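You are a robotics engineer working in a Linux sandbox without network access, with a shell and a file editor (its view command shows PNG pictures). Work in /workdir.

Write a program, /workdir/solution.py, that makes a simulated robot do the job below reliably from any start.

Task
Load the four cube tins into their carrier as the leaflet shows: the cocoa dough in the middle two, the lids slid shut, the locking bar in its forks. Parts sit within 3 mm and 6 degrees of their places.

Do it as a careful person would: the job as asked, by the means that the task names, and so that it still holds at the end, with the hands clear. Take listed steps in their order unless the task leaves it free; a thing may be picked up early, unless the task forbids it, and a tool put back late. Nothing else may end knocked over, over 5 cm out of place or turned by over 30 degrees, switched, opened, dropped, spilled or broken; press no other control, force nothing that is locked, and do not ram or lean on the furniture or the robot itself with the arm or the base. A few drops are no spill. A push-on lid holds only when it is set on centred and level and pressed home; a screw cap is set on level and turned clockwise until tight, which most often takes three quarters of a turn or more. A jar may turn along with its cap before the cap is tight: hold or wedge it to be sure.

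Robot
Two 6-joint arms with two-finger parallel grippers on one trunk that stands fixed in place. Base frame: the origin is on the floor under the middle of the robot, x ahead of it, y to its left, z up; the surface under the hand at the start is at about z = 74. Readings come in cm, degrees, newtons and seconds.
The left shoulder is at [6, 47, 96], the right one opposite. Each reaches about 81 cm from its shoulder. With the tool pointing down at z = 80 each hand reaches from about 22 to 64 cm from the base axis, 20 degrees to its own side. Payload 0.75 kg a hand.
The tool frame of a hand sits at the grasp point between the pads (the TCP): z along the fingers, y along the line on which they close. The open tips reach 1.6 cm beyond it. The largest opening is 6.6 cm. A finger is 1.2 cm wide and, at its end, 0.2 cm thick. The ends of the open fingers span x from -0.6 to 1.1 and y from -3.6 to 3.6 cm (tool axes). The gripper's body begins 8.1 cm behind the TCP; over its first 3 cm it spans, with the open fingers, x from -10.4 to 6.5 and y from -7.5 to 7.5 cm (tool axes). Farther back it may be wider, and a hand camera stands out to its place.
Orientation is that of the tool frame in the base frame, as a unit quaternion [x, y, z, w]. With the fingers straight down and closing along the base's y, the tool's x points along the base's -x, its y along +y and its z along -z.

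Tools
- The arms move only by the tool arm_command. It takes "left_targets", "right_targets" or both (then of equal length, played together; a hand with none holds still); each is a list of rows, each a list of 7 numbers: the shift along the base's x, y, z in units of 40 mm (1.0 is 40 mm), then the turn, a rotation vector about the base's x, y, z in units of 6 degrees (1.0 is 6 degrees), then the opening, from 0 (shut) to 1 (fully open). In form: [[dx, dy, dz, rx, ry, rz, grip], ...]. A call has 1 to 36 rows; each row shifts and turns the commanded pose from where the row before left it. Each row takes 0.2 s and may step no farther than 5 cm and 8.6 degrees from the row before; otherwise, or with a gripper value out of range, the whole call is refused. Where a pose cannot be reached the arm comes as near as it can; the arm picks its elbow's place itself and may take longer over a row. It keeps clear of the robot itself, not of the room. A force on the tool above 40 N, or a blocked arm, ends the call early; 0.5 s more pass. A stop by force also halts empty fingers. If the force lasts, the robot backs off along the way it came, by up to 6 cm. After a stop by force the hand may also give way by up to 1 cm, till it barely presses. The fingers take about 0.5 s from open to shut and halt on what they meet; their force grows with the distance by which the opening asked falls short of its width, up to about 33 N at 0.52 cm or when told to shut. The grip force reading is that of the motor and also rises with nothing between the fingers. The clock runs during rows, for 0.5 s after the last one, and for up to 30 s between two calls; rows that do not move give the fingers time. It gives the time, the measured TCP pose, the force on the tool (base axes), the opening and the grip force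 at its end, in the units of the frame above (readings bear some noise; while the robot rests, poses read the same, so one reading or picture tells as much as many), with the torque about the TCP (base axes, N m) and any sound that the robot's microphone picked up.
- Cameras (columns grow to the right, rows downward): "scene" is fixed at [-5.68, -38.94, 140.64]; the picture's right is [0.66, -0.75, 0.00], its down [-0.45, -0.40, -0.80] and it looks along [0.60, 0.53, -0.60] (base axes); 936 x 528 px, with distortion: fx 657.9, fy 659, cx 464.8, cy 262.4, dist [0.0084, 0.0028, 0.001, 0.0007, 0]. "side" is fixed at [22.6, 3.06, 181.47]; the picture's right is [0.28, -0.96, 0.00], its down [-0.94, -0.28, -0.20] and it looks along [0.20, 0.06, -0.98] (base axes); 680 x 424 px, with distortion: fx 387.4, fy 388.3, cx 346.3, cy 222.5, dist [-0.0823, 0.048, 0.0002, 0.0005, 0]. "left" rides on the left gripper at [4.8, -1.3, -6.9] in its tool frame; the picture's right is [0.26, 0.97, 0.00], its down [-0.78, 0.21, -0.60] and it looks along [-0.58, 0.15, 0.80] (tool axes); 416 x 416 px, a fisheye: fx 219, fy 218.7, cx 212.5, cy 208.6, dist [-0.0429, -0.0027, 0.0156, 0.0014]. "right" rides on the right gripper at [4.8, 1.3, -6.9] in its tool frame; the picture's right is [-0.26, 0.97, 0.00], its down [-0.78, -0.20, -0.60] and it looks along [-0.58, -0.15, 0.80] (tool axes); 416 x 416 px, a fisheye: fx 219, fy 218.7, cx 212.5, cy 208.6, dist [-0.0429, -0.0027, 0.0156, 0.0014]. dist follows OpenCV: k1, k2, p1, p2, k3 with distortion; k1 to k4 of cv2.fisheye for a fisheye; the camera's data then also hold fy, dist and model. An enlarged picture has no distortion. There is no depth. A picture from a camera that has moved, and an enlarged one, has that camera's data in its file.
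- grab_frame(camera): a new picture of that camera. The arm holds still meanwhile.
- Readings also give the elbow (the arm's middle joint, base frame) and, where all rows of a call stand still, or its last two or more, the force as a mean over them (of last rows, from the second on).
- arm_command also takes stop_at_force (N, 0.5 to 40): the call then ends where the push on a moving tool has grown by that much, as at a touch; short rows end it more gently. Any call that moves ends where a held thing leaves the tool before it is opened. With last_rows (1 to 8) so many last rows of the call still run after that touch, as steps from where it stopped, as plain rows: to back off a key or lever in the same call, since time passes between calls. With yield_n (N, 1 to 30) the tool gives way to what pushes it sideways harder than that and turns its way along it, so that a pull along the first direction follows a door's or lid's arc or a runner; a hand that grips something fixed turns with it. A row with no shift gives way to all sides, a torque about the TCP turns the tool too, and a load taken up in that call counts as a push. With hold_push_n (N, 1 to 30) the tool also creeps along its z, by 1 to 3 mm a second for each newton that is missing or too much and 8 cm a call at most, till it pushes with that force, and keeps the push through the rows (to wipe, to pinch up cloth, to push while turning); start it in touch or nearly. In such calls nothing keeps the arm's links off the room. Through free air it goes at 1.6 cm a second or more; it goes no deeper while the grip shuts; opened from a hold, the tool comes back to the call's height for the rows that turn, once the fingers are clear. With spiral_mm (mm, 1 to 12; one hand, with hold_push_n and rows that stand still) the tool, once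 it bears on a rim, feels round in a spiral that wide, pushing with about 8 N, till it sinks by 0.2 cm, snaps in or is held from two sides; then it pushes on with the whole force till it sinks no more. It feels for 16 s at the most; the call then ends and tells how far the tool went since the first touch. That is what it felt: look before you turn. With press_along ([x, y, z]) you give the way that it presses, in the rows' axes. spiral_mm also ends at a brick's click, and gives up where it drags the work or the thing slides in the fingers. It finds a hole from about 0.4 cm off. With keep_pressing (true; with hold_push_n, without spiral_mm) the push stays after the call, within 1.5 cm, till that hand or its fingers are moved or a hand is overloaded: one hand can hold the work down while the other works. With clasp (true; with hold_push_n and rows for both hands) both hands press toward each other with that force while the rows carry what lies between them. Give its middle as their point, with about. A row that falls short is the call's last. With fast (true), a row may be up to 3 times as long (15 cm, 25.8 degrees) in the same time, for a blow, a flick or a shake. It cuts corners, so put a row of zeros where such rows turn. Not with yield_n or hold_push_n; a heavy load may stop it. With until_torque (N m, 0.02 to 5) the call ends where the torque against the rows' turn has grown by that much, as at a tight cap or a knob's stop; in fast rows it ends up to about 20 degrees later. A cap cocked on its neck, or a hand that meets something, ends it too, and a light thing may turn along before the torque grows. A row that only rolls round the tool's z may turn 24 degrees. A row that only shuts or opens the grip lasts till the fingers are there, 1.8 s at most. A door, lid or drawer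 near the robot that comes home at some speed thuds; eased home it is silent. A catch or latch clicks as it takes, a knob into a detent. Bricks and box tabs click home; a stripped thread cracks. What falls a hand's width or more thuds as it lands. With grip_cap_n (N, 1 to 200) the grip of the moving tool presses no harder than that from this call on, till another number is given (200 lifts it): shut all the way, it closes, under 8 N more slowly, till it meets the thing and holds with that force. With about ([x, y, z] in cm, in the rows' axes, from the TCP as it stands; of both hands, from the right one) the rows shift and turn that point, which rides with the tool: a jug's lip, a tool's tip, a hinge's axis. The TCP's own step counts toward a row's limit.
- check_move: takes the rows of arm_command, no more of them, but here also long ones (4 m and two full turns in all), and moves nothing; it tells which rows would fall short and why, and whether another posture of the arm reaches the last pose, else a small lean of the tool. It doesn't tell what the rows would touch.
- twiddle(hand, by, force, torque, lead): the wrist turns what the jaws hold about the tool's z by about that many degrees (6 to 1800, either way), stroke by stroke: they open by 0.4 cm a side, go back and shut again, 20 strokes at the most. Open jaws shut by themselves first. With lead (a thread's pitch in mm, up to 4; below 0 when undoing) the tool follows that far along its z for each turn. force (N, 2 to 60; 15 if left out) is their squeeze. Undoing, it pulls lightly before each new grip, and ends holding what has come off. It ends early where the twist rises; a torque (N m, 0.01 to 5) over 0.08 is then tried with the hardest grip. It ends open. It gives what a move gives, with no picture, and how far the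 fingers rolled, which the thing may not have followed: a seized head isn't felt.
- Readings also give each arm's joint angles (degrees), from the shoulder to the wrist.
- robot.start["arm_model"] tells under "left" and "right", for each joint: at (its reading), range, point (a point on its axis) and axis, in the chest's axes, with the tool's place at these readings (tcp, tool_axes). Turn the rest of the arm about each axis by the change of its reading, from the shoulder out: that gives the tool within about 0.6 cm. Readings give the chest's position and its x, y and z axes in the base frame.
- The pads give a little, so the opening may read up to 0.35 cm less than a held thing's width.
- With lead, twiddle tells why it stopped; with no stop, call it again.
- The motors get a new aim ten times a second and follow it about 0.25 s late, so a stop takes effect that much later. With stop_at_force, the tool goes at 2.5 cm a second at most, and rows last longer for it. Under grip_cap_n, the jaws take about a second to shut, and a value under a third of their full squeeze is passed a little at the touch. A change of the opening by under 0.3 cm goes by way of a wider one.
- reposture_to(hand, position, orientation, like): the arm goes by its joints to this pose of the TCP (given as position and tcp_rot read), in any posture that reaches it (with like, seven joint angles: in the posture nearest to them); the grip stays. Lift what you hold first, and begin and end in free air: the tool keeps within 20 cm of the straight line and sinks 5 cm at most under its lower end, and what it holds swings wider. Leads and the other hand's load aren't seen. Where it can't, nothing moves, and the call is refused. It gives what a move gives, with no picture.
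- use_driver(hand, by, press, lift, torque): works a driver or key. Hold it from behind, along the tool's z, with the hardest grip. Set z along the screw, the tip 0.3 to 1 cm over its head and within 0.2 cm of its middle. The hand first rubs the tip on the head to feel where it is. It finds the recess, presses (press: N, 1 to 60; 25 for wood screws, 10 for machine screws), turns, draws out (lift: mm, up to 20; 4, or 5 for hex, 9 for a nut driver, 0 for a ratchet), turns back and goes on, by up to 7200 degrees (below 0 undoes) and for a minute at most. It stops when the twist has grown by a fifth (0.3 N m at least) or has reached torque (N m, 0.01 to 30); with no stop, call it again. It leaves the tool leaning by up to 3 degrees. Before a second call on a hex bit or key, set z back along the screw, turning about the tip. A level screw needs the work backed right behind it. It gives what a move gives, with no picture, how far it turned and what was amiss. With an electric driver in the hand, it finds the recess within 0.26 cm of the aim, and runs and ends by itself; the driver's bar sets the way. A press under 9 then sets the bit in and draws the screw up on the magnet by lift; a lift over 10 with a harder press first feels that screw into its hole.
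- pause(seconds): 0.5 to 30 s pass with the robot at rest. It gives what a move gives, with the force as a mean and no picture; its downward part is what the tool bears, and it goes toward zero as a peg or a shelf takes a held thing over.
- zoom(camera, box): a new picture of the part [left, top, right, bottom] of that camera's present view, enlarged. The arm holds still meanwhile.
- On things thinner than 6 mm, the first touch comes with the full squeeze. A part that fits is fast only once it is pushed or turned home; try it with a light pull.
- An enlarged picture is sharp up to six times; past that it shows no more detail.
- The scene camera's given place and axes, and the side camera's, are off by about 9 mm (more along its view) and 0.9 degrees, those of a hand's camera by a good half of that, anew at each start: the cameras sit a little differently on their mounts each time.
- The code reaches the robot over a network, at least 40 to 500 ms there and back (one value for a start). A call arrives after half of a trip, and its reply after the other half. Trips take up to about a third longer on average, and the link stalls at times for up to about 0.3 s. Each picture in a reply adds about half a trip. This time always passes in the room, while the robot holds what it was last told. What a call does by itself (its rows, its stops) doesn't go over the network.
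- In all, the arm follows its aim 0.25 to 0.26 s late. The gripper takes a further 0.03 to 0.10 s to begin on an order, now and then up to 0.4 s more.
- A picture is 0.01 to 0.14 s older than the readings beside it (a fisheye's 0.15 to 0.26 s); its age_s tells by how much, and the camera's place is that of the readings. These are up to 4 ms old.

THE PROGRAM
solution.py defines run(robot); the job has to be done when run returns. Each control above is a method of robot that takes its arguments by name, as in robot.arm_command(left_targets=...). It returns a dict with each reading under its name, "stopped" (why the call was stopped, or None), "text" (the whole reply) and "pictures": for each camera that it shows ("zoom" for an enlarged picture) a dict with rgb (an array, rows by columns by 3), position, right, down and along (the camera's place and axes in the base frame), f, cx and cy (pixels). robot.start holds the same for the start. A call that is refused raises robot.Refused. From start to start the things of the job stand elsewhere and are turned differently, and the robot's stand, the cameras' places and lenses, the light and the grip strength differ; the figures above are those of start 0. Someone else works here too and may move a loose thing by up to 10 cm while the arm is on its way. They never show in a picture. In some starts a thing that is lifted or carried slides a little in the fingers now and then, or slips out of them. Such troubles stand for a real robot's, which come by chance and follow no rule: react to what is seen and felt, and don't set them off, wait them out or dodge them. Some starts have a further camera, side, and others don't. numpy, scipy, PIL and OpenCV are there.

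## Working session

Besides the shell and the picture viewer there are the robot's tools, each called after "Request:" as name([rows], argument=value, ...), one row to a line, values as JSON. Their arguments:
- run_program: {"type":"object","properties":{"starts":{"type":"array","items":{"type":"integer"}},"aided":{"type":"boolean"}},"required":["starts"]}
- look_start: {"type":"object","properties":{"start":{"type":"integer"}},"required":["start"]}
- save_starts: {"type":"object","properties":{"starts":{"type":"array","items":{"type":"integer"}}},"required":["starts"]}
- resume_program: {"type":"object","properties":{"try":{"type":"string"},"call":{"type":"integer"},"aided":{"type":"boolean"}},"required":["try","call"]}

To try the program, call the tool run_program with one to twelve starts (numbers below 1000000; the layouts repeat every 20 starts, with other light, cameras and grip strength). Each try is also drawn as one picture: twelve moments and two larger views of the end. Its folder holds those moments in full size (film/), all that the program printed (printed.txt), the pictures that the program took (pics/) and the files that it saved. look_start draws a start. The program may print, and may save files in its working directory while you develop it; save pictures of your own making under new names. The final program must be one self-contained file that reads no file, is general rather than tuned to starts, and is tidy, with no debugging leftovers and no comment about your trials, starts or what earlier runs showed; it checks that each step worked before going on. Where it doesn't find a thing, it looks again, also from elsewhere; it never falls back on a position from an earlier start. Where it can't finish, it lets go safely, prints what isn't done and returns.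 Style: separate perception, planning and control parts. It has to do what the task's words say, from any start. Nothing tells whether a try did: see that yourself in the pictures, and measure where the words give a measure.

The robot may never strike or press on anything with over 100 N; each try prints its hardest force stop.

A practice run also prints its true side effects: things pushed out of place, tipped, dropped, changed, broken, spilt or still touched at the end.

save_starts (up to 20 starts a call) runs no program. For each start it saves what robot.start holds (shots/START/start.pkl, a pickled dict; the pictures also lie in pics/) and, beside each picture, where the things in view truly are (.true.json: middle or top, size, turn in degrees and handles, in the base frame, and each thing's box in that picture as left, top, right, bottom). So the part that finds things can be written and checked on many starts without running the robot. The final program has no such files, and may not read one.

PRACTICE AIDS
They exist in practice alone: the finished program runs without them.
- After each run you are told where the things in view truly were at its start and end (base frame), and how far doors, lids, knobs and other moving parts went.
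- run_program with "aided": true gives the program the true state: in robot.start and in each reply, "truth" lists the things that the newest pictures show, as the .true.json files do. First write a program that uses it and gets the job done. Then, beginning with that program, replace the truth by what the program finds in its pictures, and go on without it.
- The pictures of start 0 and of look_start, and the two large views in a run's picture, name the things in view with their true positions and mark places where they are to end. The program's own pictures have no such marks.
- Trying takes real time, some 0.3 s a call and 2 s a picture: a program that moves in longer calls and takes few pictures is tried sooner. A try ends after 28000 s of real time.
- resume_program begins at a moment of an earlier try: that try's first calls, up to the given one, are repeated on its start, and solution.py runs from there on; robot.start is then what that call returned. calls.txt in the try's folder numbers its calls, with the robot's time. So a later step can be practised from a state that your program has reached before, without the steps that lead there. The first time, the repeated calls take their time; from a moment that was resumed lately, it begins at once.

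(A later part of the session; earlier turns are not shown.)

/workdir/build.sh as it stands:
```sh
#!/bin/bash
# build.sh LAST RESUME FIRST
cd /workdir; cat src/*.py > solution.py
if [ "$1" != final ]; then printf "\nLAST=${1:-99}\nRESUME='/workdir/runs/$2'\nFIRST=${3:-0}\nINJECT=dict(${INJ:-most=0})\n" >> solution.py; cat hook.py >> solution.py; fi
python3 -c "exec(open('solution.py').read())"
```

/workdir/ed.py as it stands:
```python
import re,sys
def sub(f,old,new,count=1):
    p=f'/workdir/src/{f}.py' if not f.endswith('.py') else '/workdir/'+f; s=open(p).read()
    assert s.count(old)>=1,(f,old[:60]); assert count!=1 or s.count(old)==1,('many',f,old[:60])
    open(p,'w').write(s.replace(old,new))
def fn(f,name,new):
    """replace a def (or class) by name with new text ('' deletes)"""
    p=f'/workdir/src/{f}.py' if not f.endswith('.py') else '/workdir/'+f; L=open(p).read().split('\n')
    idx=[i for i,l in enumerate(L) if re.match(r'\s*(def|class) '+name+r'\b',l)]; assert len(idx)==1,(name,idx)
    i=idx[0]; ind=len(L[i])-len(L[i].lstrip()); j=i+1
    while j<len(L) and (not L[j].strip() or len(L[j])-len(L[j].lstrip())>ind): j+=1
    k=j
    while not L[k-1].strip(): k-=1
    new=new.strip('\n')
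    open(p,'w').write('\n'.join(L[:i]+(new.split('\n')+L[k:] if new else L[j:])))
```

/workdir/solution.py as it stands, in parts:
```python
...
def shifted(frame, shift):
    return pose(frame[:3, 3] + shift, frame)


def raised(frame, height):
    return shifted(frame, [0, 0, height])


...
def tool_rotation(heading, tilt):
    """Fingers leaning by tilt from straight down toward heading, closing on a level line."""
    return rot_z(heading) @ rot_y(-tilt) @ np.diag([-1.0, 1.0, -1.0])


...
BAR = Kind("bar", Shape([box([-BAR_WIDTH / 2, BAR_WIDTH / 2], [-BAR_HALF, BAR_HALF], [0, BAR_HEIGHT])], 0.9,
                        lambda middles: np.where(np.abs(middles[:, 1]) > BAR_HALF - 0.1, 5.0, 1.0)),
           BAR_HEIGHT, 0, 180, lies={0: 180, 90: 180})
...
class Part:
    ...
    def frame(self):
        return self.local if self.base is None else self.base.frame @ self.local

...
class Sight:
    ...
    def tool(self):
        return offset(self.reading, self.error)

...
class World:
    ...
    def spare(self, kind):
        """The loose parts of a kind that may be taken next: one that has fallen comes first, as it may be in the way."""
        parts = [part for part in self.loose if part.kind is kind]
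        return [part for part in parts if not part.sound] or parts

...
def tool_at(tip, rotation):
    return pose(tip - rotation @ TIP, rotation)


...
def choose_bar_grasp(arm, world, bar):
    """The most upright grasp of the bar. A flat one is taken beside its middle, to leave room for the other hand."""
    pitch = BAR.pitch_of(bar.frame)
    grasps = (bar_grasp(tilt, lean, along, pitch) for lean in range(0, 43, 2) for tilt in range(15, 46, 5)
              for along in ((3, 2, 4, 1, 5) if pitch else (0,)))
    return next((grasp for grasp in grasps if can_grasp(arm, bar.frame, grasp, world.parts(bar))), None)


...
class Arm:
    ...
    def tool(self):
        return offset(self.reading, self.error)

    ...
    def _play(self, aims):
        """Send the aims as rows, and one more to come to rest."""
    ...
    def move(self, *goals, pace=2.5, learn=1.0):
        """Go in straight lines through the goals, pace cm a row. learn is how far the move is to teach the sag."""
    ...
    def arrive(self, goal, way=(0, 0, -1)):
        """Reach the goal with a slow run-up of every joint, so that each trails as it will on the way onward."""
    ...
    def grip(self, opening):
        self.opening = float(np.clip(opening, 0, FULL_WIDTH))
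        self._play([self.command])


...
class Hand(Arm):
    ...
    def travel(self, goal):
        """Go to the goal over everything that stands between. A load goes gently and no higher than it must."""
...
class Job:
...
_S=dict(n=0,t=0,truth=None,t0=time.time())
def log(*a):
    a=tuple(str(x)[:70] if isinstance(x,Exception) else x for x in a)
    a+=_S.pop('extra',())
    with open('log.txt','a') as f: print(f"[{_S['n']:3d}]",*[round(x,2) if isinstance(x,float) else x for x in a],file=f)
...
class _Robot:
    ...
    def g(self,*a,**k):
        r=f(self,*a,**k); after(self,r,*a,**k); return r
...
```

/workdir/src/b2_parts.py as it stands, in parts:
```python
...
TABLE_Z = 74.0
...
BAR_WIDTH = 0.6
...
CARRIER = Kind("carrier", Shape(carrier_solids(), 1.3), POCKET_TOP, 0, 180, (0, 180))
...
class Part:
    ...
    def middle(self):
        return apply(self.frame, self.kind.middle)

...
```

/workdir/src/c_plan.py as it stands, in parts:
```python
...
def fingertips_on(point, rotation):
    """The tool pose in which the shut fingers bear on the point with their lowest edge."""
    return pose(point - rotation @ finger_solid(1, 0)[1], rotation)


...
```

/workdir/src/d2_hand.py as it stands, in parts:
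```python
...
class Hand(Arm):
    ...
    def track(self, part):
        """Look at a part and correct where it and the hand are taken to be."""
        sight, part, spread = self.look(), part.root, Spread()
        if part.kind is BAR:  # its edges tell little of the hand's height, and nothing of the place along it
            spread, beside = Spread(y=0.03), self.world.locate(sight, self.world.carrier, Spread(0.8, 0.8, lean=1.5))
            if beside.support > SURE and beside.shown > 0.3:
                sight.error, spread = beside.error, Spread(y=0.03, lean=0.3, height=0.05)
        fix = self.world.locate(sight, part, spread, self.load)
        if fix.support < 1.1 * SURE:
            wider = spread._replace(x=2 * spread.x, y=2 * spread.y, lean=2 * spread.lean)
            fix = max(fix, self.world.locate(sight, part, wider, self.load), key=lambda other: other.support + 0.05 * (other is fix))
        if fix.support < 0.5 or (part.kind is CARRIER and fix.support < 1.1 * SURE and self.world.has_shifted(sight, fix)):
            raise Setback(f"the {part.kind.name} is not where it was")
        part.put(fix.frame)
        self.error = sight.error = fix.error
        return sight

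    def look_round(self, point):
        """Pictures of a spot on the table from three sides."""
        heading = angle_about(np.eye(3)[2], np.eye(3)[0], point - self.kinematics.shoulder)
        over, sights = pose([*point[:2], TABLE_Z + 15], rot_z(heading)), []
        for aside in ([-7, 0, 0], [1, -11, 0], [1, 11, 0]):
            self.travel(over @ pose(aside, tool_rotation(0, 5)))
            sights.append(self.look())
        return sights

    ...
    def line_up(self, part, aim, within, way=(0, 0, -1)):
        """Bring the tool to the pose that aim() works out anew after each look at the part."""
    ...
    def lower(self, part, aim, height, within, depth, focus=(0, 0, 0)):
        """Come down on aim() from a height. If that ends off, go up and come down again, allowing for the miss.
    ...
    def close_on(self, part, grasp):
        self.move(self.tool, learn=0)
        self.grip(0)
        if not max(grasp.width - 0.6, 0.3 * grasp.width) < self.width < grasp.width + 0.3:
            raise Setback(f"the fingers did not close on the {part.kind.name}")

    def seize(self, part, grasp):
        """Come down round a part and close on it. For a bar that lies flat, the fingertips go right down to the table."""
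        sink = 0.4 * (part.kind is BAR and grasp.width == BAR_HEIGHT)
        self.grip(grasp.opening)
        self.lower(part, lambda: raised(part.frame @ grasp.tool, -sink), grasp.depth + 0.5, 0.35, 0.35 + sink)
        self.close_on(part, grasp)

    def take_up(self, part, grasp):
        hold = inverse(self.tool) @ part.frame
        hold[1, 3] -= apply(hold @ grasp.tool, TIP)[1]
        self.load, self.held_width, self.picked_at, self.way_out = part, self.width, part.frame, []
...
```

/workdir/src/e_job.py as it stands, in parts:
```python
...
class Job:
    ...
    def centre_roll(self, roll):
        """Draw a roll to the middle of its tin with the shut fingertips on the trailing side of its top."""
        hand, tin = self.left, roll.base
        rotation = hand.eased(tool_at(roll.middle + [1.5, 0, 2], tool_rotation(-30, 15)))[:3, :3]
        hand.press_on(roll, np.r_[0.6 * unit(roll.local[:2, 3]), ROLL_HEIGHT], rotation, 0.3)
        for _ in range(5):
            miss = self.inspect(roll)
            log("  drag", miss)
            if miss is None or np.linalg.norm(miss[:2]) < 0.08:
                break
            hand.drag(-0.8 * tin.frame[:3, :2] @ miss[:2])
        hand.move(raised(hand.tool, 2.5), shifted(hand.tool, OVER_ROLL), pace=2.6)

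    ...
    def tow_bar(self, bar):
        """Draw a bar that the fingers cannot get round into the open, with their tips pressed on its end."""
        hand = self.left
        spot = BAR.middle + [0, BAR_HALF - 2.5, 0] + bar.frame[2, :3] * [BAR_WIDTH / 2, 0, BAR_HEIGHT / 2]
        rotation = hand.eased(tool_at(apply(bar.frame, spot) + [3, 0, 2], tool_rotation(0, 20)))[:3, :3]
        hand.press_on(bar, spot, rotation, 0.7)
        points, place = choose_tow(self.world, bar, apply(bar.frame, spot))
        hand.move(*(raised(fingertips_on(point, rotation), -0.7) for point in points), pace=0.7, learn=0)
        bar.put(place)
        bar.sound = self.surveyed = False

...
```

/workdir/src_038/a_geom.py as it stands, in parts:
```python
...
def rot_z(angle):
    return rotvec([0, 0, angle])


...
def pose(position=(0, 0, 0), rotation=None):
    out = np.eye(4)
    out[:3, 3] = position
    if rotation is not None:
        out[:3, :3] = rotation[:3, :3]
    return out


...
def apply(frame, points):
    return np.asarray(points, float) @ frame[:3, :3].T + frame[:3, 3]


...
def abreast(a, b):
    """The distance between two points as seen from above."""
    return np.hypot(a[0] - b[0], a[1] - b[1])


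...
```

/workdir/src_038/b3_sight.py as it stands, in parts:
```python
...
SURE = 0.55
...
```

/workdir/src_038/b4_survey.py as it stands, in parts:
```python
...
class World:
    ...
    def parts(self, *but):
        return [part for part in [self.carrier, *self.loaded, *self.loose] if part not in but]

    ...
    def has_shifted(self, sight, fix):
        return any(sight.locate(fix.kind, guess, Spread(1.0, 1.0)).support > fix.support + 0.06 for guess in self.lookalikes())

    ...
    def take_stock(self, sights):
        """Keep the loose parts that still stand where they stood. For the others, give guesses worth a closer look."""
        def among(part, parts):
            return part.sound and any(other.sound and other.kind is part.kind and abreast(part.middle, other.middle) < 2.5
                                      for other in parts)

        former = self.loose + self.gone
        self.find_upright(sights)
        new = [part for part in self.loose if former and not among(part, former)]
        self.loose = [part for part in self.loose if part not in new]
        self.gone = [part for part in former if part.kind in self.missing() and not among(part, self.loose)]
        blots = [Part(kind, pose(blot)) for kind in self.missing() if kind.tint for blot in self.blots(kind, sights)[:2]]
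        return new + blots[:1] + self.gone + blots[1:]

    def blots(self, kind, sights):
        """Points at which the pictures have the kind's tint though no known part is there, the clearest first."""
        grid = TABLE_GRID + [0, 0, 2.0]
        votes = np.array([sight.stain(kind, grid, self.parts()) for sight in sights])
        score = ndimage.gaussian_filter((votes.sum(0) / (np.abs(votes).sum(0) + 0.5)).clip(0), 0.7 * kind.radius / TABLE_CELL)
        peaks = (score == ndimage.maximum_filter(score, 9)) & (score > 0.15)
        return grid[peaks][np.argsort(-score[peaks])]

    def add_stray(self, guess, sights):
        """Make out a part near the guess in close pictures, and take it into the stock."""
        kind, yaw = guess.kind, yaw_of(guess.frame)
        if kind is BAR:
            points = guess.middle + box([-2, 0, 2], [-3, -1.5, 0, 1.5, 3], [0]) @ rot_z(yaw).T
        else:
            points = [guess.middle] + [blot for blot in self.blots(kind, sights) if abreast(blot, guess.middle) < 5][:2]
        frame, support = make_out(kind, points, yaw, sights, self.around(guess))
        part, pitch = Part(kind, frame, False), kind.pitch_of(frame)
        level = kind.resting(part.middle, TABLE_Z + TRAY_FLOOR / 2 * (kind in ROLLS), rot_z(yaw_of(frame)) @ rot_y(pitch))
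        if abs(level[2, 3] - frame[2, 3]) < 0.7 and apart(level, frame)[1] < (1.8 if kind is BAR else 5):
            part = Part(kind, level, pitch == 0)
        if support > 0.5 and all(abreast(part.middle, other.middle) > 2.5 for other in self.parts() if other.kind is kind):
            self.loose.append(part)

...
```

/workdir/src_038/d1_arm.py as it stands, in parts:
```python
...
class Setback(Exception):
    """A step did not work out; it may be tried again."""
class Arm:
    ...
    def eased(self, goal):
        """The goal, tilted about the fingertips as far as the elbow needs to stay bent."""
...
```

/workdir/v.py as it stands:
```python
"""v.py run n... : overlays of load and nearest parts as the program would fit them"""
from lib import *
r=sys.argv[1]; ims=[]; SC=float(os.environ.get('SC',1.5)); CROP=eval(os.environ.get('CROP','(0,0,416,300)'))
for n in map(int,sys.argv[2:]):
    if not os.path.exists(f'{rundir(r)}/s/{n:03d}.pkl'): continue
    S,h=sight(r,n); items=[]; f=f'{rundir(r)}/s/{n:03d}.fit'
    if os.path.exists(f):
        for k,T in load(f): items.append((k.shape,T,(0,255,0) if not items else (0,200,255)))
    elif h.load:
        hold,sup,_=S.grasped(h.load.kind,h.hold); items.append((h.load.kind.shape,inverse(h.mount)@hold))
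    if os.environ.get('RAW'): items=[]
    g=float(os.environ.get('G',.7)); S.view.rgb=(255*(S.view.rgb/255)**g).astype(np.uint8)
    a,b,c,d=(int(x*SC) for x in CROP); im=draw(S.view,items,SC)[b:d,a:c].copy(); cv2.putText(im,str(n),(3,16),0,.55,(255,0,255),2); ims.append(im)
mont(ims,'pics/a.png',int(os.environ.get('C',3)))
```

```bash
cd /workdir; ./sb 039; for s in 9 16 18 22; do ./lg 039_start$s | sed -n '/injected/,$p' | grep -v "start_afresh\|missing \[\]" | head -22 | cut -c1-130; done
```

```text
start9 38 fetch_bar0: injected drop | 44 start_afresh0: bar slipped out of fingers | 81 tow_bar0: stopped in row 3 (left hand): force on tool passed its limit a | 107 start_afresh0: left arm is too short for a move | 133 start_afresh0: left arm is too short for a move | 166 start_afresh0: left arm is too short for a move | 192 start_afresh0: left arm is too short for a move | 218 start_afresh0: left arm is too short for a move | 244 start_afresh0: left arm is too short for a move | 270 start_afresh0: left arm is too short for a move | 303 start_afresh0: left arm is too short for a move | 329 start_afresh0: left arm is too short for a move | 355 start_afresh0: left arm is too short for a move | 388 start_afresh0: left arm is too short for a move | 414 start_afresh0: left arm is too short for a move | 447 start_afresh0: left arm is too short for a move | 473 start_afresh0: left arm is too short for a move | 499 start_afresh0: left arm is too short for a move | 507 start_afresh0: == end 0 1490.3 1215
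start16 38 fetch_bar0: injected drop | 44 start_afresh0: bar slipped out of fingers
start18 38 fetch_bar0: injected drop | 44 start_afresh0: bar slipped out of fingers
start22 42 fetch_bar0: injected drop | 48 start_afresh0: bar slipped out of fingers | 142 stand_bar0: stopped in row 6 (left hand): force on tool passed its limit a | 185 stand_bar0: stopped in row 6 (left hand): force on tool passed its limit a | 222 stand_bar0: stopped in row 7 (left hand): force on tool passed its limit a | 265 stand_bar0: stopped in row 6 (left hand): force on tool passed its limit a | 308 stand_bar0: stopped in row 6 (left hand): force on tool passed its limit a | 345 stand_bar0: stopped in row 6 (left hand): force on tool passed its limit a | 384 stand_bar0: stopped in row 1 (left hand): force on tool passed its limit a | 423 start_afresh0: == end 0 1232.3 1009
[38] SETBACK injected drop
[44] HOLD bar dtip [.25 -.16 .23] turn [2.24 10.86 -1.29] .59
[44] SETBACK the bar slipped out of the fingers
[74] STRAY bar [74.16 17.30 75.06] lean 90 sup .52 true [55.8, 22.2, 78.3] 7
[75] == tow_bar 0 t 206.7 real 231
[76] l grip .0 -> .0
[80] l bar x2 .68 tip [-3.52 13.58 -.29]
[81] STOPPED stopped in row 3 (left hand): the force on the tool passed its limit at 53 N (the readings [-11.3, 1.3, 5.7]
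[81] SETBACK stopped in row 3 (left hand): the force on the tool passed its limit a
[107] SETBACK the left arm is too short for a move
[133] SETBACK the left arm is too short for a move
[163] STRAY bar [74.75 14.51 74.85] lean 0 sup .00 true [55.8, 22.2, 78.3] 7
[166] SETBACK the left arm is too short for a move
[192] SETBACK the left arm is too short for a move
[218] SETBACK the left arm is too short for a move
[244] SETBACK the left arm is too short for a move
[270] SETBACK the left arm is too short for a move
[300] STRAY bar [73.70 17.19 77.61] lean 15 sup .00 true [55.8, 22.2, 78.3] 7
[303] SETBACK the left arm is too short for a move
[329] SETBACK the left arm is too short for a move
[355] SETBACK the left arm is too short for a move
[385] STRAY bar [74.60 14.78 74.85] lean 0 sup .00 true [55.8, 22.2, 78.3] 7
[38] SETBACK injected drop
[44] HOLD bar dtip [-.05 -.35 .89] turn [.30 34.75 .71] .51
[44] SETBACK the bar slipped out of the fingers
[74] STRAY bar [54.88 21.36 79.47] lean 11 sup .75 true [55.0, 21.3, 79.2] 11
[75] == fetch_bar 0 t 221.1 real 247
[82] l bar x3 .66 tip [.04 .02 .81]
[84] l grip .0 -> .54
[86] HOLD bar dtip [-.08 .11 .29] turn [1.32 -5.81 .98] .69
[95] l bar x1 .61 tip [.07 .08 5.13]
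[119] == lock 0 t 303.5 real 342
[38] SETBACK injected drop
[44] HOLD bar dtip [.20 -.13 -.05] turn [1.27 6.36 -1.00] .48
[44] SETBACK the bar slipped out of the fingers
[74] STRAY bar [54.15 21.90 78.73] lean 90 sup .70 true [54.1, 21.6, 78.6] 91
[75] == fetch_bar 0 t 219.6 real 250
[82] l bar x3 .74 tip [.46 3.10 .83]
[84] l grip .0 -> 1.63
[95] l bar x1 .72 tip [-4.30 3.09 1.77]
[125] STRAY bar [47.83 23.05 74.36] lean 90 sup .74 true [47.8, 22.7, 74.3] 90
[126] == stand_bar 0 t 353.3 real 370
[135] l bar x4 .59 tip [-.07 3.14 .79]
[137] l grip .0 -> 1.65
[139] HOLD bar dtip [-.17 .16 -.06] turn [-.56 -4.81 2.18] .71
[145] offered [.04 .48 .09 -1.45 3.63 -2.28] .82 [-.02 .61 .01]
[147] offered [.00 -.07 .16 -2.13 .06 .86] .75 [-.03 .52 -.05]
[149] offered [.01 .08 -.10 -3.42 -.26 .48] .73 [-.12 .56 -.18]
[152] r grip .0 -> .56
[158] TAKEN .56
[160] HOLD bar dtip [.01 .19 .31] turn [-2.00 -11.03 -1.95] .68
[194] STRAY bar [31.94 5.55 74.99] lean 0 sup .76 true [31.8, 5.2, 74.8] 0
[195] == lock 0 t 532.1 real 497
[42] SETBACK injected drop
[48] HOLD bar dtip [.23 -.06 .75] turn [-.97 -4.13 1.85] .70
[48] SETBACK the bar slipped out of the fingers
[78] STRAY bar [58.00 22.30 76.45] lean 90 sup .73 true [58.2, 22.2, 76.2] 90
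[79] == fetch_bar 0 t 227.4 real 252
[86] l bar x3 .65 tip [.30 3.00 .85]
[88] l grip .0 -> 1.62
[99] l bar x1 .84 tip [-4.74 2.90 1.28]
[129] STRAY bar [36.05 27.12 74.46] lean 90 sup .72 true [36.1, 27.1, 74.3] 90
[130] == stand_bar 0 t 366.5 real 374
[139] l bar x4 .75 tip [-.37 3.01 .95]
[142] STOPPED stopped in row 6 (left hand): the force on the tool passed its limit at 46 N (the readings [-2.4, 2.0, 5.8]
[142] SETBACK stopped in row 6 (left hand): the force on the tool passed its limit a
[172] STRAY bar [36.05 27.14 74.43] lean 90 sup .72 true [36.1, 27.1, 74.3] 90
[173] == stand_bar 0 t 492.7 real 466
[182] l bar x4 .76 tip [-.35 3.09 1.20]
[185] STOPPED stopped in row 6 (left hand): the force on the tool passed its limit at 46 N (the readings [-1.0, 1.6, 7.8]
[185] SETBACK stopped in row 6 (left hand): the force on the tool passed its limit a
[215] STRAY bar [36.03 27.13 74.45] lean 90 sup .72 true [36.1, 27.1, 74.3] 90
[216] == stand_bar 0 t 613.8 real 553
[221] l bar x2 .78 tip [-2.06 2.98 .76]
[222] STOPPED stopped in row 7 (left hand): the force on the tool passed its limit at 42 N (the readings [.3, 1.4, 7.3]
```

```bash
cd /workdir && ./lg 039_start22 130 142 1; ./lg 039_start22 216 222 1;  ./lg 039_start22 376 386 1; SC=1.1 C=4 CROP="(0,0,416,330)" python3 v.py 039_start22 133 139 219 221; ./lg 038_start22 760 850 | grep -v grip | head -14
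```

```text
039_start22
[130] survey missing []
[130] == stand_bar 0 t 366.5 real 374
[131] l grip 3.7 -> 3.73
[133] l bar {35.4 27.1 -.2 sh .81 de [.40 1.08 .34] } .76 tip [-4.16 3.45 .01]
[135] l bar {35.4 27.1 -.2 sh .78 de [.29 .97 .27] } .79 tip [-1.92 2.77 .95]
[137] l bar {35.5 27.1 -.2 sh .78 de [.31 .99 .33] } .77 tip [-1.59 2.98 .81]
[139] l bar {35.5 27.1 -.2 sh .78 de [.28 .80 .33] } .75 tip [-.37 3.01 .95]
[142] STOPPED stopped in row 6 (left hand): the force on the tool passed its limit at 46 N (the readings [-2.4, 2.0, 5.8]
[142] SETBACK stopped in row 6 (left hand): the force on the tool passed its limit a
[142] == start_afresh 0 t 388.8 real 386
039_start22
[216] survey missing []
[216] == stand_bar 0 t 613.8 real 553
[217] l grip 3.7 -> 3.67
[219] l bar {35.4 27.1 -.1 sh .80 de [.39 1.11 .33] } .78 tip [-4.23 3.41 .20]
[221] l bar {35.4 27.1 -.2 sh .78 de [.35 1.06 .32] } .78 tip [-2.06 2.98 .76]
[222] STOPPED stopped in row 7 (left hand): the force on the tool passed its limit at 42 N (the readings [.3, 1.4, 7.3]
[222] SETBACK stopped in row 7 (left hand): the force on the tool passed its limit a
[222] == start_afresh 0 t 627.4 real 560
039_start22
[376] survey missing []
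[376] == stand_bar 0 t 1103.5 real 915
[377] l grip 3.7 -> 3.7
[379] l bar {35.4 27.1 -.2 sh .82 de [.42 1.12 .38] } .77 tip [-4.30 3.35 -.11]
[381] l bar {35.4 27.1 -.2 sh .78 de [.29 .94 .27] } .79 tip [-1.80 2.92 .93]
[383] l bar {35.5 27.1 -.1 sh .78 de [.33 .99 .39] } .72 tip [-.40 2.98 .73]
[384] STOPPED stopped in row 1 (left hand): the force on the tool passed its limit at 41 N (the readings [-1.1, .7, 5.3]
[384] SETBACK stopped in row 1 (left hand): the force on the tool passed its limit a
[384] == start_afresh 0 t 1117.6 real 923
038_start22
[760] l bar .63 tip [.02 .18 3.17]
[762] l bar .61 tip [-.15 -.10 2.80]
[764] SETBACK the bar is not where it was
[764] == start_afresh 12 t 1456.8 real 1266
[794] STRAY bar [50.82 33.31 74.99] lean 1 sup .76 true [50.9, 33.2, 74.8] 0
[795] survey missing []
[795] == lock 12 t 1556.5 real 1376
[799] l bar .61 tip [-.70 .49 4.39]
[801] l bar .58 tip [-.03 -.12 3.19]
[803] SETBACK the bar is not where it was
[803] == start_afresh 12 t 1570.6 real 1384
[833] STRAY bar [50.81 33.29 74.99] lean 1 sup .77 true [50.9, 33.2, 74.8] 0
[834] survey missing []
```

View /workdir/pics/a.png

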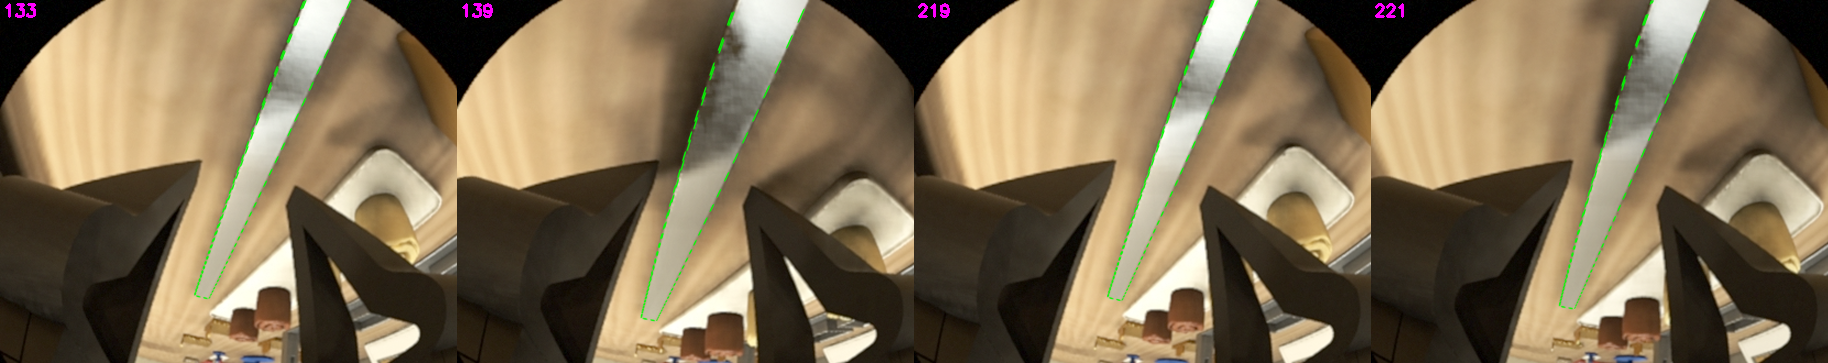

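```bash
cd /workdir && ./build.sh 99 039_start22/state130.pkl && cat >> solution.py <<'E'

def _work(job):
    h=job.left; bar=job.world.spare(BAR)[0]; g=choose_bar_grasp(h,job.world,bar); h.grip(g.opening)
    for aim in (bar.frame@g.tool, tool_at(np.array([57,56,74.2]),tool_rotation(-90,15)), tool_at(np.array([68,33,74.3]),tool_rotation(0,35))):
        h.travel(raised(aim,4)); h.arrive(raised(aim,1.4)); o=[]
        for k in range(16):
            h._play([shifted(h.command,[0,0,-.15])]); f=_S['last']['left_force'][2]; o.append('%.2f/%.0f'%(h.tool[2,3]-aim[2,3],f))
            if f>25: break
        log(*o); o=[]
        for k in range(7):
            h._play([shifted(h.command,[0,0,.15])]); o.append('%.2f/%.0f'%(h.tool[2,3]-aim[2,3],_S['last']['left_force'][2]))
        log('up',*o); h.move(raised(aim,5))
    raise _Done
Job.work=_work
E
```

```text
(no output)
```

Request:
resume_program(try="039_start22", call=130, aided=true)

```text
start 22: the program ran to its end; ended at 462 s after 75 calls; force stops 0; side effects: none; picture: runs/040_start22/film.png
truly, at the start (base frame, cm): tin carrier middle [57.6, 17.1, 77.2], turned -98.0 degrees; cube tin middle [43.0, 39.6, 76.7], turned -119.0 degrees; frozen plain dough roll middle [44.8, 29.1, 76.4], turned -97.0 degrees; sliding lid middle [42.1, -1.3, 75.4], turned -93.0 degrees; cube tin middle [39.8, 50.1, 76.7], turned -54.0 degrees; frozen cocoa dough roll middle [43.1, 15.2, 76.4], turned -27.0 degrees; sliding lid middle [38.9, -16.7, 75.4], turned -88.0 degrees; cube tin middle [65.0, 45.0, 76.7], turned -110.0 degrees; frozen cocoa dough roll middle [42.2, 8.3, 76.4], turned 43.0 degrees; sliding lid middle [54.0, -6.7, 75.4], turned -98.0 degrees; cube tin middle [56.2, 44.0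, 76.7], turned -88.0 degrees; frozen plain dough roll middle [43.9, 22.1, 76.4], turned 113.0 degrees; sliding lid middle [65.7, -14.7, 75.4], turned -112.0 degrees; locking bar middle [71.0, 22.9, 74.8], turned -95.0 degrees; dough tray middle [43.5, 18.7, 74.4], turned -97.0 degrees; valve cage middle [46.5, -28.5, 75.5], turned -90.0 degrees
truly, at the end (base frame, cm): tin carrier middle [57.6, 17.1, 77.2], turned -98.0 degrees; cube tin middle [43.0, 39.6, 76.7], turned -119.0 degrees; frozen plain dough roll middle [44.8, 29.1, 76.4], turned -97.0 degrees; sliding lid middle [42.1, -1.3, 75.4], turned -93.0 degrees; cube tin middle [39.8, 50.1, 76.7], turned -54.0 degrees; frozen cocoa dough roll middle [43.1, 15.2, 76.4], turned -27.0 degrees; sliding lid middle [38.9, -16.7, 75.4], turned -88.0 degrees; cube tin middle [65.0, 45.0, 76.7], turned -110.0 degrees; frozen cocoa dough roll middle [42.2, 8.3, 76.4], turned 43.0 degrees; sliding lid middle [54.0, -6.7, 75.4], turned -98.0 degrees; cube tin middle [56.2, 44.0, 76.7], turned -88.0 degrees; frozen plain dough roll middle [43.9, 22.1, 76.4], turned 113.0 degrees; sliding lid middle [65.7, -14.7, 75.4], turned -112.0 degrees; locking bar middle [36.1, 27.1, 74.3], turned -90.0 degrees; leaflet middle [84.2, 16.7, 87.3], turned -90.0 degrees; valve cage middle [46.5, -28.5, 75.5], turned -90.0 degrees
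```

```bash
cd /workdir && ./lg 040
```

```text
040_start22
[145] 1.15/4 1.02/4 .84/4 .74/4 .50/5 .35/5 .26/3 .18/10 .17/14 .17/18 .16/23 .14/30
[152] up .14/24 .14/20 .15/18 .18/13 .18/6 .17/-0 .18/-3
[171] 1.02/5 .78/3 .65/4 .57/3 .37/3 .25/4 .24/7 .23/8 .23/9 .22/11 .19/13 .17/15 .16/17 .16/17 .16/18 .15/20
[178] up .15/20 .16/19 .16/16 .17/14 .18/13 .18/11 .21/10
[197] 1.09/4 .85/5 .82/6 .57/5 .44/6 .36/5 .48/4 .33/6 .33/6 .32/9 .31/13 .32/12 .31/14 .31/15 .30/17 .29/19
[204] up .30/16 .30/14 .30/12 .30/11 .31/9 .32/6 .32/5
```

```bash
cd /workdir && python3 - <<'E'
from ed import *
fn('d2_hand','press_on','''
    def touch_down(self, part, aim):
        """Line up over aim(), and inch down till the hand no longer follows."""
        self.line_up(part, lambda: raised(aim(), 1.3), 0.25)
        heights = [np.inf] * 3
        for _ in range(22):
            self._play([raised(self.command, -0.15)])
            heights.append(self.tool[2, 3] - self.eased(aim())[2, 3])
            if heights[-1] < 0.9 and heights[-4] - heights[-1] < 0.14:
                return
        raise Setback(f"the fingertips meet nothing at the {part.kind.name}")

    def press_on(self, part, spot, rotation):
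        """Bear with the shut fingertips on a spot of a part."""
        self.grip(0)
        self.touch_down(part, lambda: fingertips_on(apply(part.frame, spot), rotation))
''')
fn('d2_hand','seize','''
    def seize(self, part, grasp):
        """Come down round a part and close on it. For a bar flat on the table, the fingertips feel for the table."""
        self.grip(grasp.opening)
        if part.kind is BAR and part.middle[2] < TABLE_Z + BAR_WIDTH:
            self.touch_down(part, lambda: part.frame @ grasp.tool)
        else:
            self.lower(part, lambda: part.frame @ grasp.tool, grasp.depth + 0.5, 0.35, 0.35)
        self.close_on(part, grasp)
''')
sub('e_job','ROLL_HEIGHT], rotation, 0.3)','ROLL_HEIGHT], rotation)')
sub('e_job','spot, rotation, 0.7)','spot, rotation)')
sub('e_job','raised(fingertips_on(point, rotation), -0.7) for','shifted(hand.tool, point - points[0] - [0, 0, 0.6]) for')
sub('d2_hand','''        over, sights = pose([*point[:2], TABLE_Z + 15], rot_z(heading)), []
''','''        excess = max(0, abreast(point, self.kinematics.shoulder) - 62)
        over, sights = pose([*point[:2], TABLE_Z + 15], rot_z(heading)) @ pose([-0.6 * excess, 0, 0]), []
''')
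sub('b4_survey','''        return new + blots[:1] + self.gone + blots[1:]''','''        return sorted(new + blots[:1] + self.gone + blots[1:], key=lambda part: part.sound or part.kind is not BAR)''')
sub('b4_survey','''        if support > 0.5 and all(abreast(part.middle, other.middle) > 2.5 for other in self.parts() if other.kind is kind):
''','''        alone = all(abreast(part.middle, other.middle) > 2.5 for other in self.parts() if other.kind is kind)
        if alone and support > (0.58 if kind is BAR else 0.5):
''')
E
SC=1.1 C=4 CROP="(0,0,416,330)" python3 v.py 038_start22 762 764 801 803; ./lg 038_start22 834 893 | grep -v "steer" | head -12
```

```text
038_start22
[834] survey missing []
[834] == lock 12 t 1670.9 real 1471
[835] r grip 6.6 -> 6.57
[836] l grip 2.6 -> 2.59
[838] l bar .66 tip [-.73 .18 4.36]
[840] l bar .62 tip [-.00 .02 3.23]
[842] l bar .52 tip [-.05 .15 .87]
[844] l grip .0 -> .5
[846] HOLD bar dtip [-.11 .09 .34] turn [1.26 -4.76 .70] .53
[848] l carrier .75 load [-3.46 .01 11.34 3.04 -.03 .91] .72 true [-3.54 .02 11.75] 8
[852] bar [.25 .25 5.36] [-.59 .00 9.30] .64 true [-3.42 -.07 11.75] 8
```

View /workdir/pics/a.png

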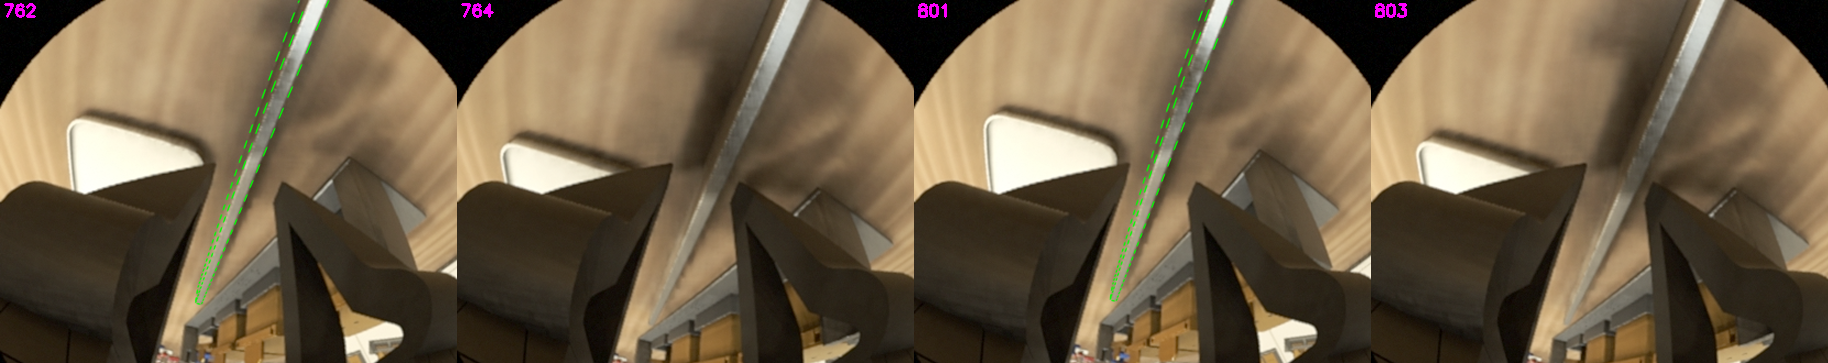

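```bash
cd /workdir && python3 - <<'E'
from ed import *
sub('d2_hand','''        if fix.support < 0.5 or (part.kind is CARRIER and fix.support < 1.1 * SURE and self.world.has_shifted(sight, fix)):
''','''        doubtful = part.kind is CARRIER and fix.support < 1.1 * SURE
        if fix.support < (0.38 if part.kind is BAR else 0.5) or (doubtful and self.world.has_shifted(sight, fix)):
''')
E
INJ="bar=1,most=1,rows=(2,10)" ./build.sh 99
```

```text
(no output)
```

Request:
run_program(starts=[27,28,29,30,31,32], aided=true)

```text
start 27: the program ran to its end; ended at 1380 s after 410 calls; force stops 0; side effects: none; picture: runs/041_start27/film.png
truly, at the start (base frame, cm): tin carrier middle [62.2, 17.7, 77.2], turned -89.0 degrees; cube tin middle [48.3, 39.2, 76.7], turned -101.0 degrees; frozen plain dough roll middle [40.2, 30.0, 76.4], turned -92.0 degrees; sliding lid middle [50.5, 3.6, 75.4], turned -106.0 degrees; cube tin middle [38.6, 41.0, 76.7], turned -61.0 degrees; frozen cocoa dough roll middle [39.8, 16.0, 76.4], turned -22.0 degrees; sliding lid middle [46.6, -20.6, 75.4], turned -95.0 degrees; cube tin middle [59.8, 39.6, 76.7], turned -90.0 degrees; frozen cocoa dough roll middle [39.5, 9.0, 76.4], turned 48.0 degrees; sliding lid middle [47.9, -7.1, 75.4], turned -102.0 degrees; cube tin middle [60.0, 50.0, 76.7], turned -116.0 degrees; frozen plain dough roll middle [40.0, 23.0, 76.4], turned 118.0 degrees; sliding lid middle [63.6, -13.4, 75.4], turned -103.0 degrees; locking bar middle [70.5, 17.0, 74.8], turned -90.0 degrees; dough tray middle [39.9, 19.5, 74.4], turned -92.0 degrees; valve cage middle [46.5, -28.5, 75.5], turned -90.0 degrees
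truly, at the end (base frame, cm): tin carrier middle [62.2, 17.7, 77.2], turned -89.0 degrees; cube tin middle [48.3, 39.2, 76.7], turned -101.0 degrees; frozen plain dough roll middle [40.2, 30.0, 76.4], turned -92.0 degrees; sliding lid middle [50.5, 3.6, 75.4], turned -106.0 degrees; cube tin middle [38.6, 41.0, 76.7], turned -61.0 degrees; frozen cocoa dough roll middle [39.8, 16.0, 76.4], turned -22.0 degrees; sliding lid middle [46.6, -20.6, 75.4], turned -95.0 degrees; cube tin middle [59.8, 39.6, 76.7], turned -90.0 degrees; frozen cocoa dough roll middle [39.5, 9.0, 76.4], turned 48.0 degrees; sliding lid middle [47.9, -7.1, 75.4], turned -102.0 degrees; cube tin middle [63.0, 6.1, 77.8], turned -89.0 degrees; frozen plain dough roll middle [40.0, 23.0, 76.4], turned 118.0 degrees; sliding lid middle [63.6, -13.4, 75.4], turned -103.0 degrees; locking bar middle [67.1, 18.8, 74.6], turned -89.0 degrees; valve cage middle [46.5, -28.5, 75.5], turned -90.0 degrees; filling spout middle [45.9, -40.7, 76.7], turned -90.0 degrees

start 28: the program ran to its end; ended at 2736 s after 1097 calls; force stops 0; side effects: none; picture: runs/041_start28/film.png
truly, at the start (base frame, cm): tin carrier middle [62.1, 16.4, 77.2], turned -89.0 degrees; cube tin middle [44.4, 40.4, 76.7], turned -82.0 degrees; frozen plain dough roll middle [44.8, 26.6, 76.4], turned -105.0 degrees; sliding lid middle [41.7, -5.4, 75.4], turned -98.0 degrees; cube tin middle [40.2, 51.0, 76.7], turned -118.0 degrees; frozen cocoa dough roll middle [41.2, 13.1, 76.4], turned -35.0 degrees; sliding lid middle [38.3, -15.2, 75.4], turned -66.0 degrees; cube tin middle [59.0, 40.8, 76.7], turned -73.0 degrees; frozen cocoa dough roll middle [39.5, 6.3, 76.4], turned 35.0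 degrees; sliding lid middle [66.1, -9.6, 75.4], turned -75.0 degrees; cube tin middle [56.1, 50.0, 76.7], turned -108.0 degrees; frozen plain dough roll middle [43.0, 19.8, 76.4], turned 105.0 degrees; sliding lid middle [57.3, -10.3, 75.4], turned -89.0 degrees; locking bar middle [69.3, 13.2, 74.8], turned -89.0 degrees; dough tray middle [42.1, 16.5, 74.4], turned -105.0 degrees; valve cage middle [46.5, -28.5, 75.5], turned -90.0 degrees
truly, at the end (base frame, cm): tin carrier middle [60.1, 17.1, 77.2], turned -95.0 degrees; cube tin middle [60.3, 13.3, 77.1], turned -95.0 degrees; frozen plain dough roll middle [59.7, 5.6, 76.7], turned -155.0 degrees; sliding lid middle [59.5, 5.6, 80.5], turned -95.0 degrees; cube tin middle [59.7, 5.7, 77.1], turned -95.0 degrees; frozen cocoa dough roll middle [60.3, 13.2, 76.7], turned -65.0 degrees; sliding lid middle [60.2, 13.2, 80.5], turned -95.0 degrees; cube tin middle [61.6, 28.4, 77.1], turned -94.0 degrees; frozen cocoa dough roll middle [61.0, 20.9, 76.7], turned 3.0 degrees; sliding lid middle [60.8, 28.5, 80.5], turned -94.0 degrees; cube tin middle [61.0, 20.8, 77.1], turned -95.0 degrees; frozen plain dough roll middle [61.5, 28.5, 76.7], turned 77.0 degrees; sliding lid middle [60.9, 20.8, 80.5], turned -95.0 degrees; locking bar middle [66.1, 16.0, 74.3], turned -94.0 degrees; valve cage middle [46.5, -28.5, 75.5], turned -90.0 degrees; filling spout middle [45.9, -40.7, 76.7], turned -90.0 degrees

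start 29: the program ran to its end; ended at 2313 s after 840 calls; force stops 6, the hardest at 40 N; side effects: none; picture: runs/041_start29/film.png
truly, at the start (base frame, cm): tin carrier middle [56.8, 17.6, 77.2], turned -97.0 degrees; cube tin middle [46.0, 39.2, 76.7], turned -91.0 degrees; frozen plain dough roll middle [43.6, 29.7, 76.4], turned -100.0 degrees; sliding lid middle [37.3, -2.1, 75.4], turned -92.0 degrees; cube tin middle [48.0, 54.1, 76.7], turned -84.0 degrees; frozen cocoa dough roll middle [41.3, 15.9, 76.4], turned -30.0 degrees; sliding lid middle [38.3, -15.0, 75.4], turned -91.0 degrees; cube tin middle [61.0, 40.5, 76.7], turned -104.0 degrees; frozen cocoa dough roll middle [40.1, 9.0, 76.4], turned 40.0 degrees; sliding lid middle [55.4, -5.2, 75.4], turned -87.0 degrees; cube tin middle [60.1, 53.5, 76.7], turned -122.0 degrees; frozen plain dough roll middle [42.5, 22.8, 76.4], turned 110.0 degrees; sliding lid middle [65.4, -15.6, 75.4], turned -75.0 degrees; locking bar middle [67.4, 18.6, 74.8], turned -93.0 degrees; dough tray middle [41.9, 19.4, 74.4], turned -100.0 degrees; valve cage middle [46.5, -28.5, 75.5], turned -90.0 degrees
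truly, at the end (base frame, cm): tin carrier middle [62.9, 15.4, 77.2], turned -116.0 degrees; cube tin middle [58.3, 4.9, 77.1], turned -117.0 degrees; frozen plain dough roll middle [58.3, 5.0, 76.7], turned -151.0 degrees; sliding lid middle [58.2, 5.0, 80.5], turned -117.0 degrees; cube tin middle [61.7, 11.7, 77.1], turned -116.0 degrees; frozen cocoa dough roll middle [61.7, 11.7, 76.7], turned -82.0 degrees; sliding lid middle [61.6, 11.7, 80.5], turned -116.0 degrees; cube tin middle [68.5, 25.3, 77.1], turned -116.0 degrees; frozen cocoa dough roll middle [65.0, 18.5, 76.7], turned -12.0 degrees; sliding lid middle [64.9, 18.6, 80.5], turned -116.0 degrees; cube tin middle [65.1, 18.5, 77.1], turned -116.0 degrees; frozen plain dough roll middle [68.5, 25.2, 76.7], turned 58.0 degrees; sliding lid middle [68.4, 25.3, 80.5], turned -116.0 degrees; locking bar middle [74.7, 33.6, 75.2], turned -90.0 degrees; valve cage middle [46.5, -28.5, 75.5], turned -90.0 degrees; filling spout middle [45.9, -40.7, 76.7], turned -90.0 degrees

start 30: the program ran to its end; ended at 1523 s after 777 calls; force stops 0; side effects: none; picture: runs/041_start30/film.png
truly, at the start (base frame, cm): tin carrier middle [60.3, 17.3, 77.2], turned -83.0 degrees; cube tin middle [39.6, 37.8, 76.7], turned -88.0 degrees; frozen plain dough roll middle [43.3, 27.7, 76.4], turned -104.0 degrees; sliding lid middle [48.4, -5.6, 75.4], turned -89.0 degrees; cube tin middle [48.2, 38.6, 76.7], turned -85.0 degrees; frozen cocoa dough roll middle [40.0, 14.1, 76.4], turned -34.0 degrees; sliding lid middle [46.6, -17.0, 75.4], turned -117.0 degrees; cube tin middle [63.4, 40.8, 76.7], turned -103.0 degrees; frozen cocoa dough roll middle [38.4, 7.3, 76.4], turned 36.0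 degrees; sliding lid middle [56.7, -5.6, 75.4], turned -91.0 degrees; cube tin middle [69.7, 49.7, 76.7], turned -100.0 degrees; frozen plain dough roll middle [41.7, 20.9, 76.4], turned 106.0 degrees; sliding lid middle [57.6, -14.7, 75.4], turned -74.0 degrees; locking bar middle [70.3, 15.2, 74.8], turned -90.0 degrees; dough tray middle [40.8, 17.5, 74.4], turned -104.0 degrees; valve cage middle [46.5, -28.5, 75.5], turned -90.0 degrees
truly, at the end (base frame, cm): tin carrier middle [59.9, 17.1, 77.2], turned -87.0 degrees; cube tin middle [60.7, 13.3, 77.1], turned -87.0 degrees; frozen plain dough roll middle [61.0, 5.7, 76.7], turned -145.0 degrees; sliding lid middle [60.9, 5.8, 80.5], turned -87.0 degrees; cube tin middle [60.4, 20.9, 77.1], turned -88.0 degrees; frozen cocoa dough roll middle [60.6, 13.3, 76.7], turned -56.0 degrees; sliding lid middle [60.1, 21.0, 80.5], turned -87.0 degrees; cube tin middle [60.0, 28.5, 77.1], turned -87.0 degrees; frozen cocoa dough roll middle [60.4, 20.9, 76.7], turned 14.0 degrees; sliding lid middle [60.6, 13.3, 80.5], turned -87.0 degrees; cube tin middle [61.1, 5.7, 77.1], turned -87.0 degrees; frozen plain dough roll middle [60.0, 28.4, 76.7], turned 84.0 degrees; sliding lid middle [59.9, 28.4, 80.5], turned -87.0 degrees; locking bar middle [56.8, 17.0, 79.2], turned -87.0 degrees; valve cage middle [46.5, -28.5, 75.5], turned -90.0 degrees; filling spout middle [45.9, -40.7, 76.7], turned -90.0 degrees

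start 31: the program ran to its end; ended at 1423 s after 698 calls; force stops 0; side effects: none; picture: runs/041_start31/film.png
truly, at the start (base frame, cm): tin carrier middle [56.6, 17.2, 77.2], turned -88.0 degrees; cube tin middle [39.9, 36.1, 76.7], turned -83.0 degrees; frozen plain dough roll middle [41.3, 25.8, 76.4], turned -80.0 degrees; sliding lid middle [41.7, -5.8, 75.4], turned -97.0 degrees; cube tin middle [48.2, 48.9, 76.7], turned -95.0 degrees; frozen cocoa dough roll middle [43.7, 12.0, 76.4], turned -10.0 degrees; sliding lid middle [40.7, -16.5, 75.4], turned -104.0 degrees; cube tin middle [51.2, 39.5, 76.7], turned -93.0 degrees; frozen cocoa dough roll middle [44.9, 5.1, 76.4], turned 60.0 degrees; sliding lid middle [59.9, -5.8, 75.4], turned -87.0 degrees; cube tin middle [69.0, 46.3, 76.7], turned -112.0 degrees; frozen plain dough roll middle [42.5, 18.9, 76.4], turned 130.0 degrees; sliding lid middle [68.3, -14.7, 75.4], turned -80.0 degrees; locking bar middle [67.4, 12.6, 74.8], turned -92.0 degrees; dough tray middle [43.1, 15.5, 74.4], turned -80.0 degrees; valve cage middle [46.5, -28.5, 75.5], turned -90.0 degrees
truly, at the end (base frame, cm): tin carrier middle [56.6, 17.2, 77.2], turned -88.0 degrees; cube tin middle [57.6, 5.8, 77.1], turned -88.0 degrees; frozen plain dough roll middle [57.5, 5.8, 76.7], turned -78.0 degrees; sliding lid middle [57.4, 5.8, 80.5], turned -88.0 degrees; cube tin middle [57.3, 13.4, 77.1], turned -88.0 degrees; frozen cocoa dough roll middle [57.4, 13.3, 76.7], turned -33.0 degrees; sliding lid middle [57.2, 13.3, 80.5], turned -88.0 degrees; cube tin middle [57.0, 21.0, 77.1], turned -88.0 degrees; frozen cocoa dough roll middle [57.0, 21.1, 76.7], turned 36.0 degrees; sliding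 lid middle [56.9, 20.9, 80.5], turned -88.0 degrees; cube tin middle [56.8, 28.6, 77.1], turned -88.0 degrees; frozen plain dough roll middle [56.9, 28.6, 76.7], turned 107.0 degrees; sliding lid middle [56.7, 28.5, 80.5], turned -88.0 degrees; locking bar middle [53.4, 17.0, 79.2], turned -88.0 degrees; valve cage middle [46.5, -28.5, 75.5], turned -90.0 degrees; filling spout middle [45.9, -40.7, 76.7], turned -90.0 degrees

start 32: the program ran to its end; ended at 2186 s after 928 calls; force stops 5, the hardest at 40 N; side effects: none; picture: runs/041_start32/film.png
truly, at the start (base frame, cm): tin carrier middle [59.6, 16.8, 77.2], turned -91.0 degrees; cube tin middle [43.5, 40.2, 76.7], turned -82.0 degrees; frozen plain dough roll middle [45.2, 29.9, 76.4], turned -105.0 degrees; sliding lid middle [38.5, -1.6, 75.4], turned -98.0 degrees; cube tin middle [45.7, 53.0, 76.7], turned -126.0 degrees; frozen cocoa dough roll middle [41.6, 16.4, 76.4], turned -35.0 degrees; sliding lid middle [45.8, -12.3, 75.4], turned -116.0 degrees; cube tin middle [52.4, 40.6, 76.7], turned -97.0 degrees; frozen cocoa dough roll middle [39.8, 9.6, 76.4], turned 35.0 degrees; sliding lid middle [60.7, -6.2, 75.4], turned -78.0 degrees; cube tin middle [56.3, 53.9, 76.7], turned -72.0 degrees; frozen plain dough roll middle [43.4, 23.2, 76.4], turned 105.0 degrees; sliding lid middle [57.6, -16.7, 75.4], turned -62.0 degrees; locking bar middle [70.0, 22.9, 74.8], turned -89.0 degrees; valve cage middle [46.5, -28.5, 75.5], turned -90.0 degrees; valve ball middle [48.5, -36.1, 75.5], turned -90.0 degrees
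truly, at the end (base frame, cm): tin carrier middle [61.7, 16.3, 77.2], turned -102.0 degrees; cube tin middle [61.4, 12.4, 77.1], turned -102.0 degrees; frozen plain dough roll middle [59.9, 4.9, 76.7], turned -118.0 degrees; sliding lid middle [59.7, 5.0, 80.5], turned -102.0 degrees; cube tin middle [59.8, 5.0, 77.1], turned -102.0 degrees; frozen cocoa dough roll middle [61.5, 12.4, 76.7], turned -73.0 degrees; sliding lid middle [61.3, 12.4, 80.5], turned -102.0 degrees; cube tin middle [63.0, 19.8, 77.1], turned -102.0 degrees; frozen cocoa dough roll middle [63.0, 19.9, 76.7], turned -2.0 degrees; sliding lid middle [62.9, 19.8, 80.5], turned -102.0 degrees; cube tin middle [64.6, 27.3, 77.1], turned -102.0 degrees; frozen plain dough roll middle [64.6, 27.3, 76.7], turned 69.0 degrees; sliding lid middle [64.5, 27.3, 80.5], turned -102.0 degrees; locking bar middle [58.7, 53.8, 74.3], turned -74.0 degrees; valve cage middle [46.5, -28.5, 75.5], turned -90.0 degrees; filling spout middle [45.9, -40.7, 76.7], turned -90.0 degrees
```

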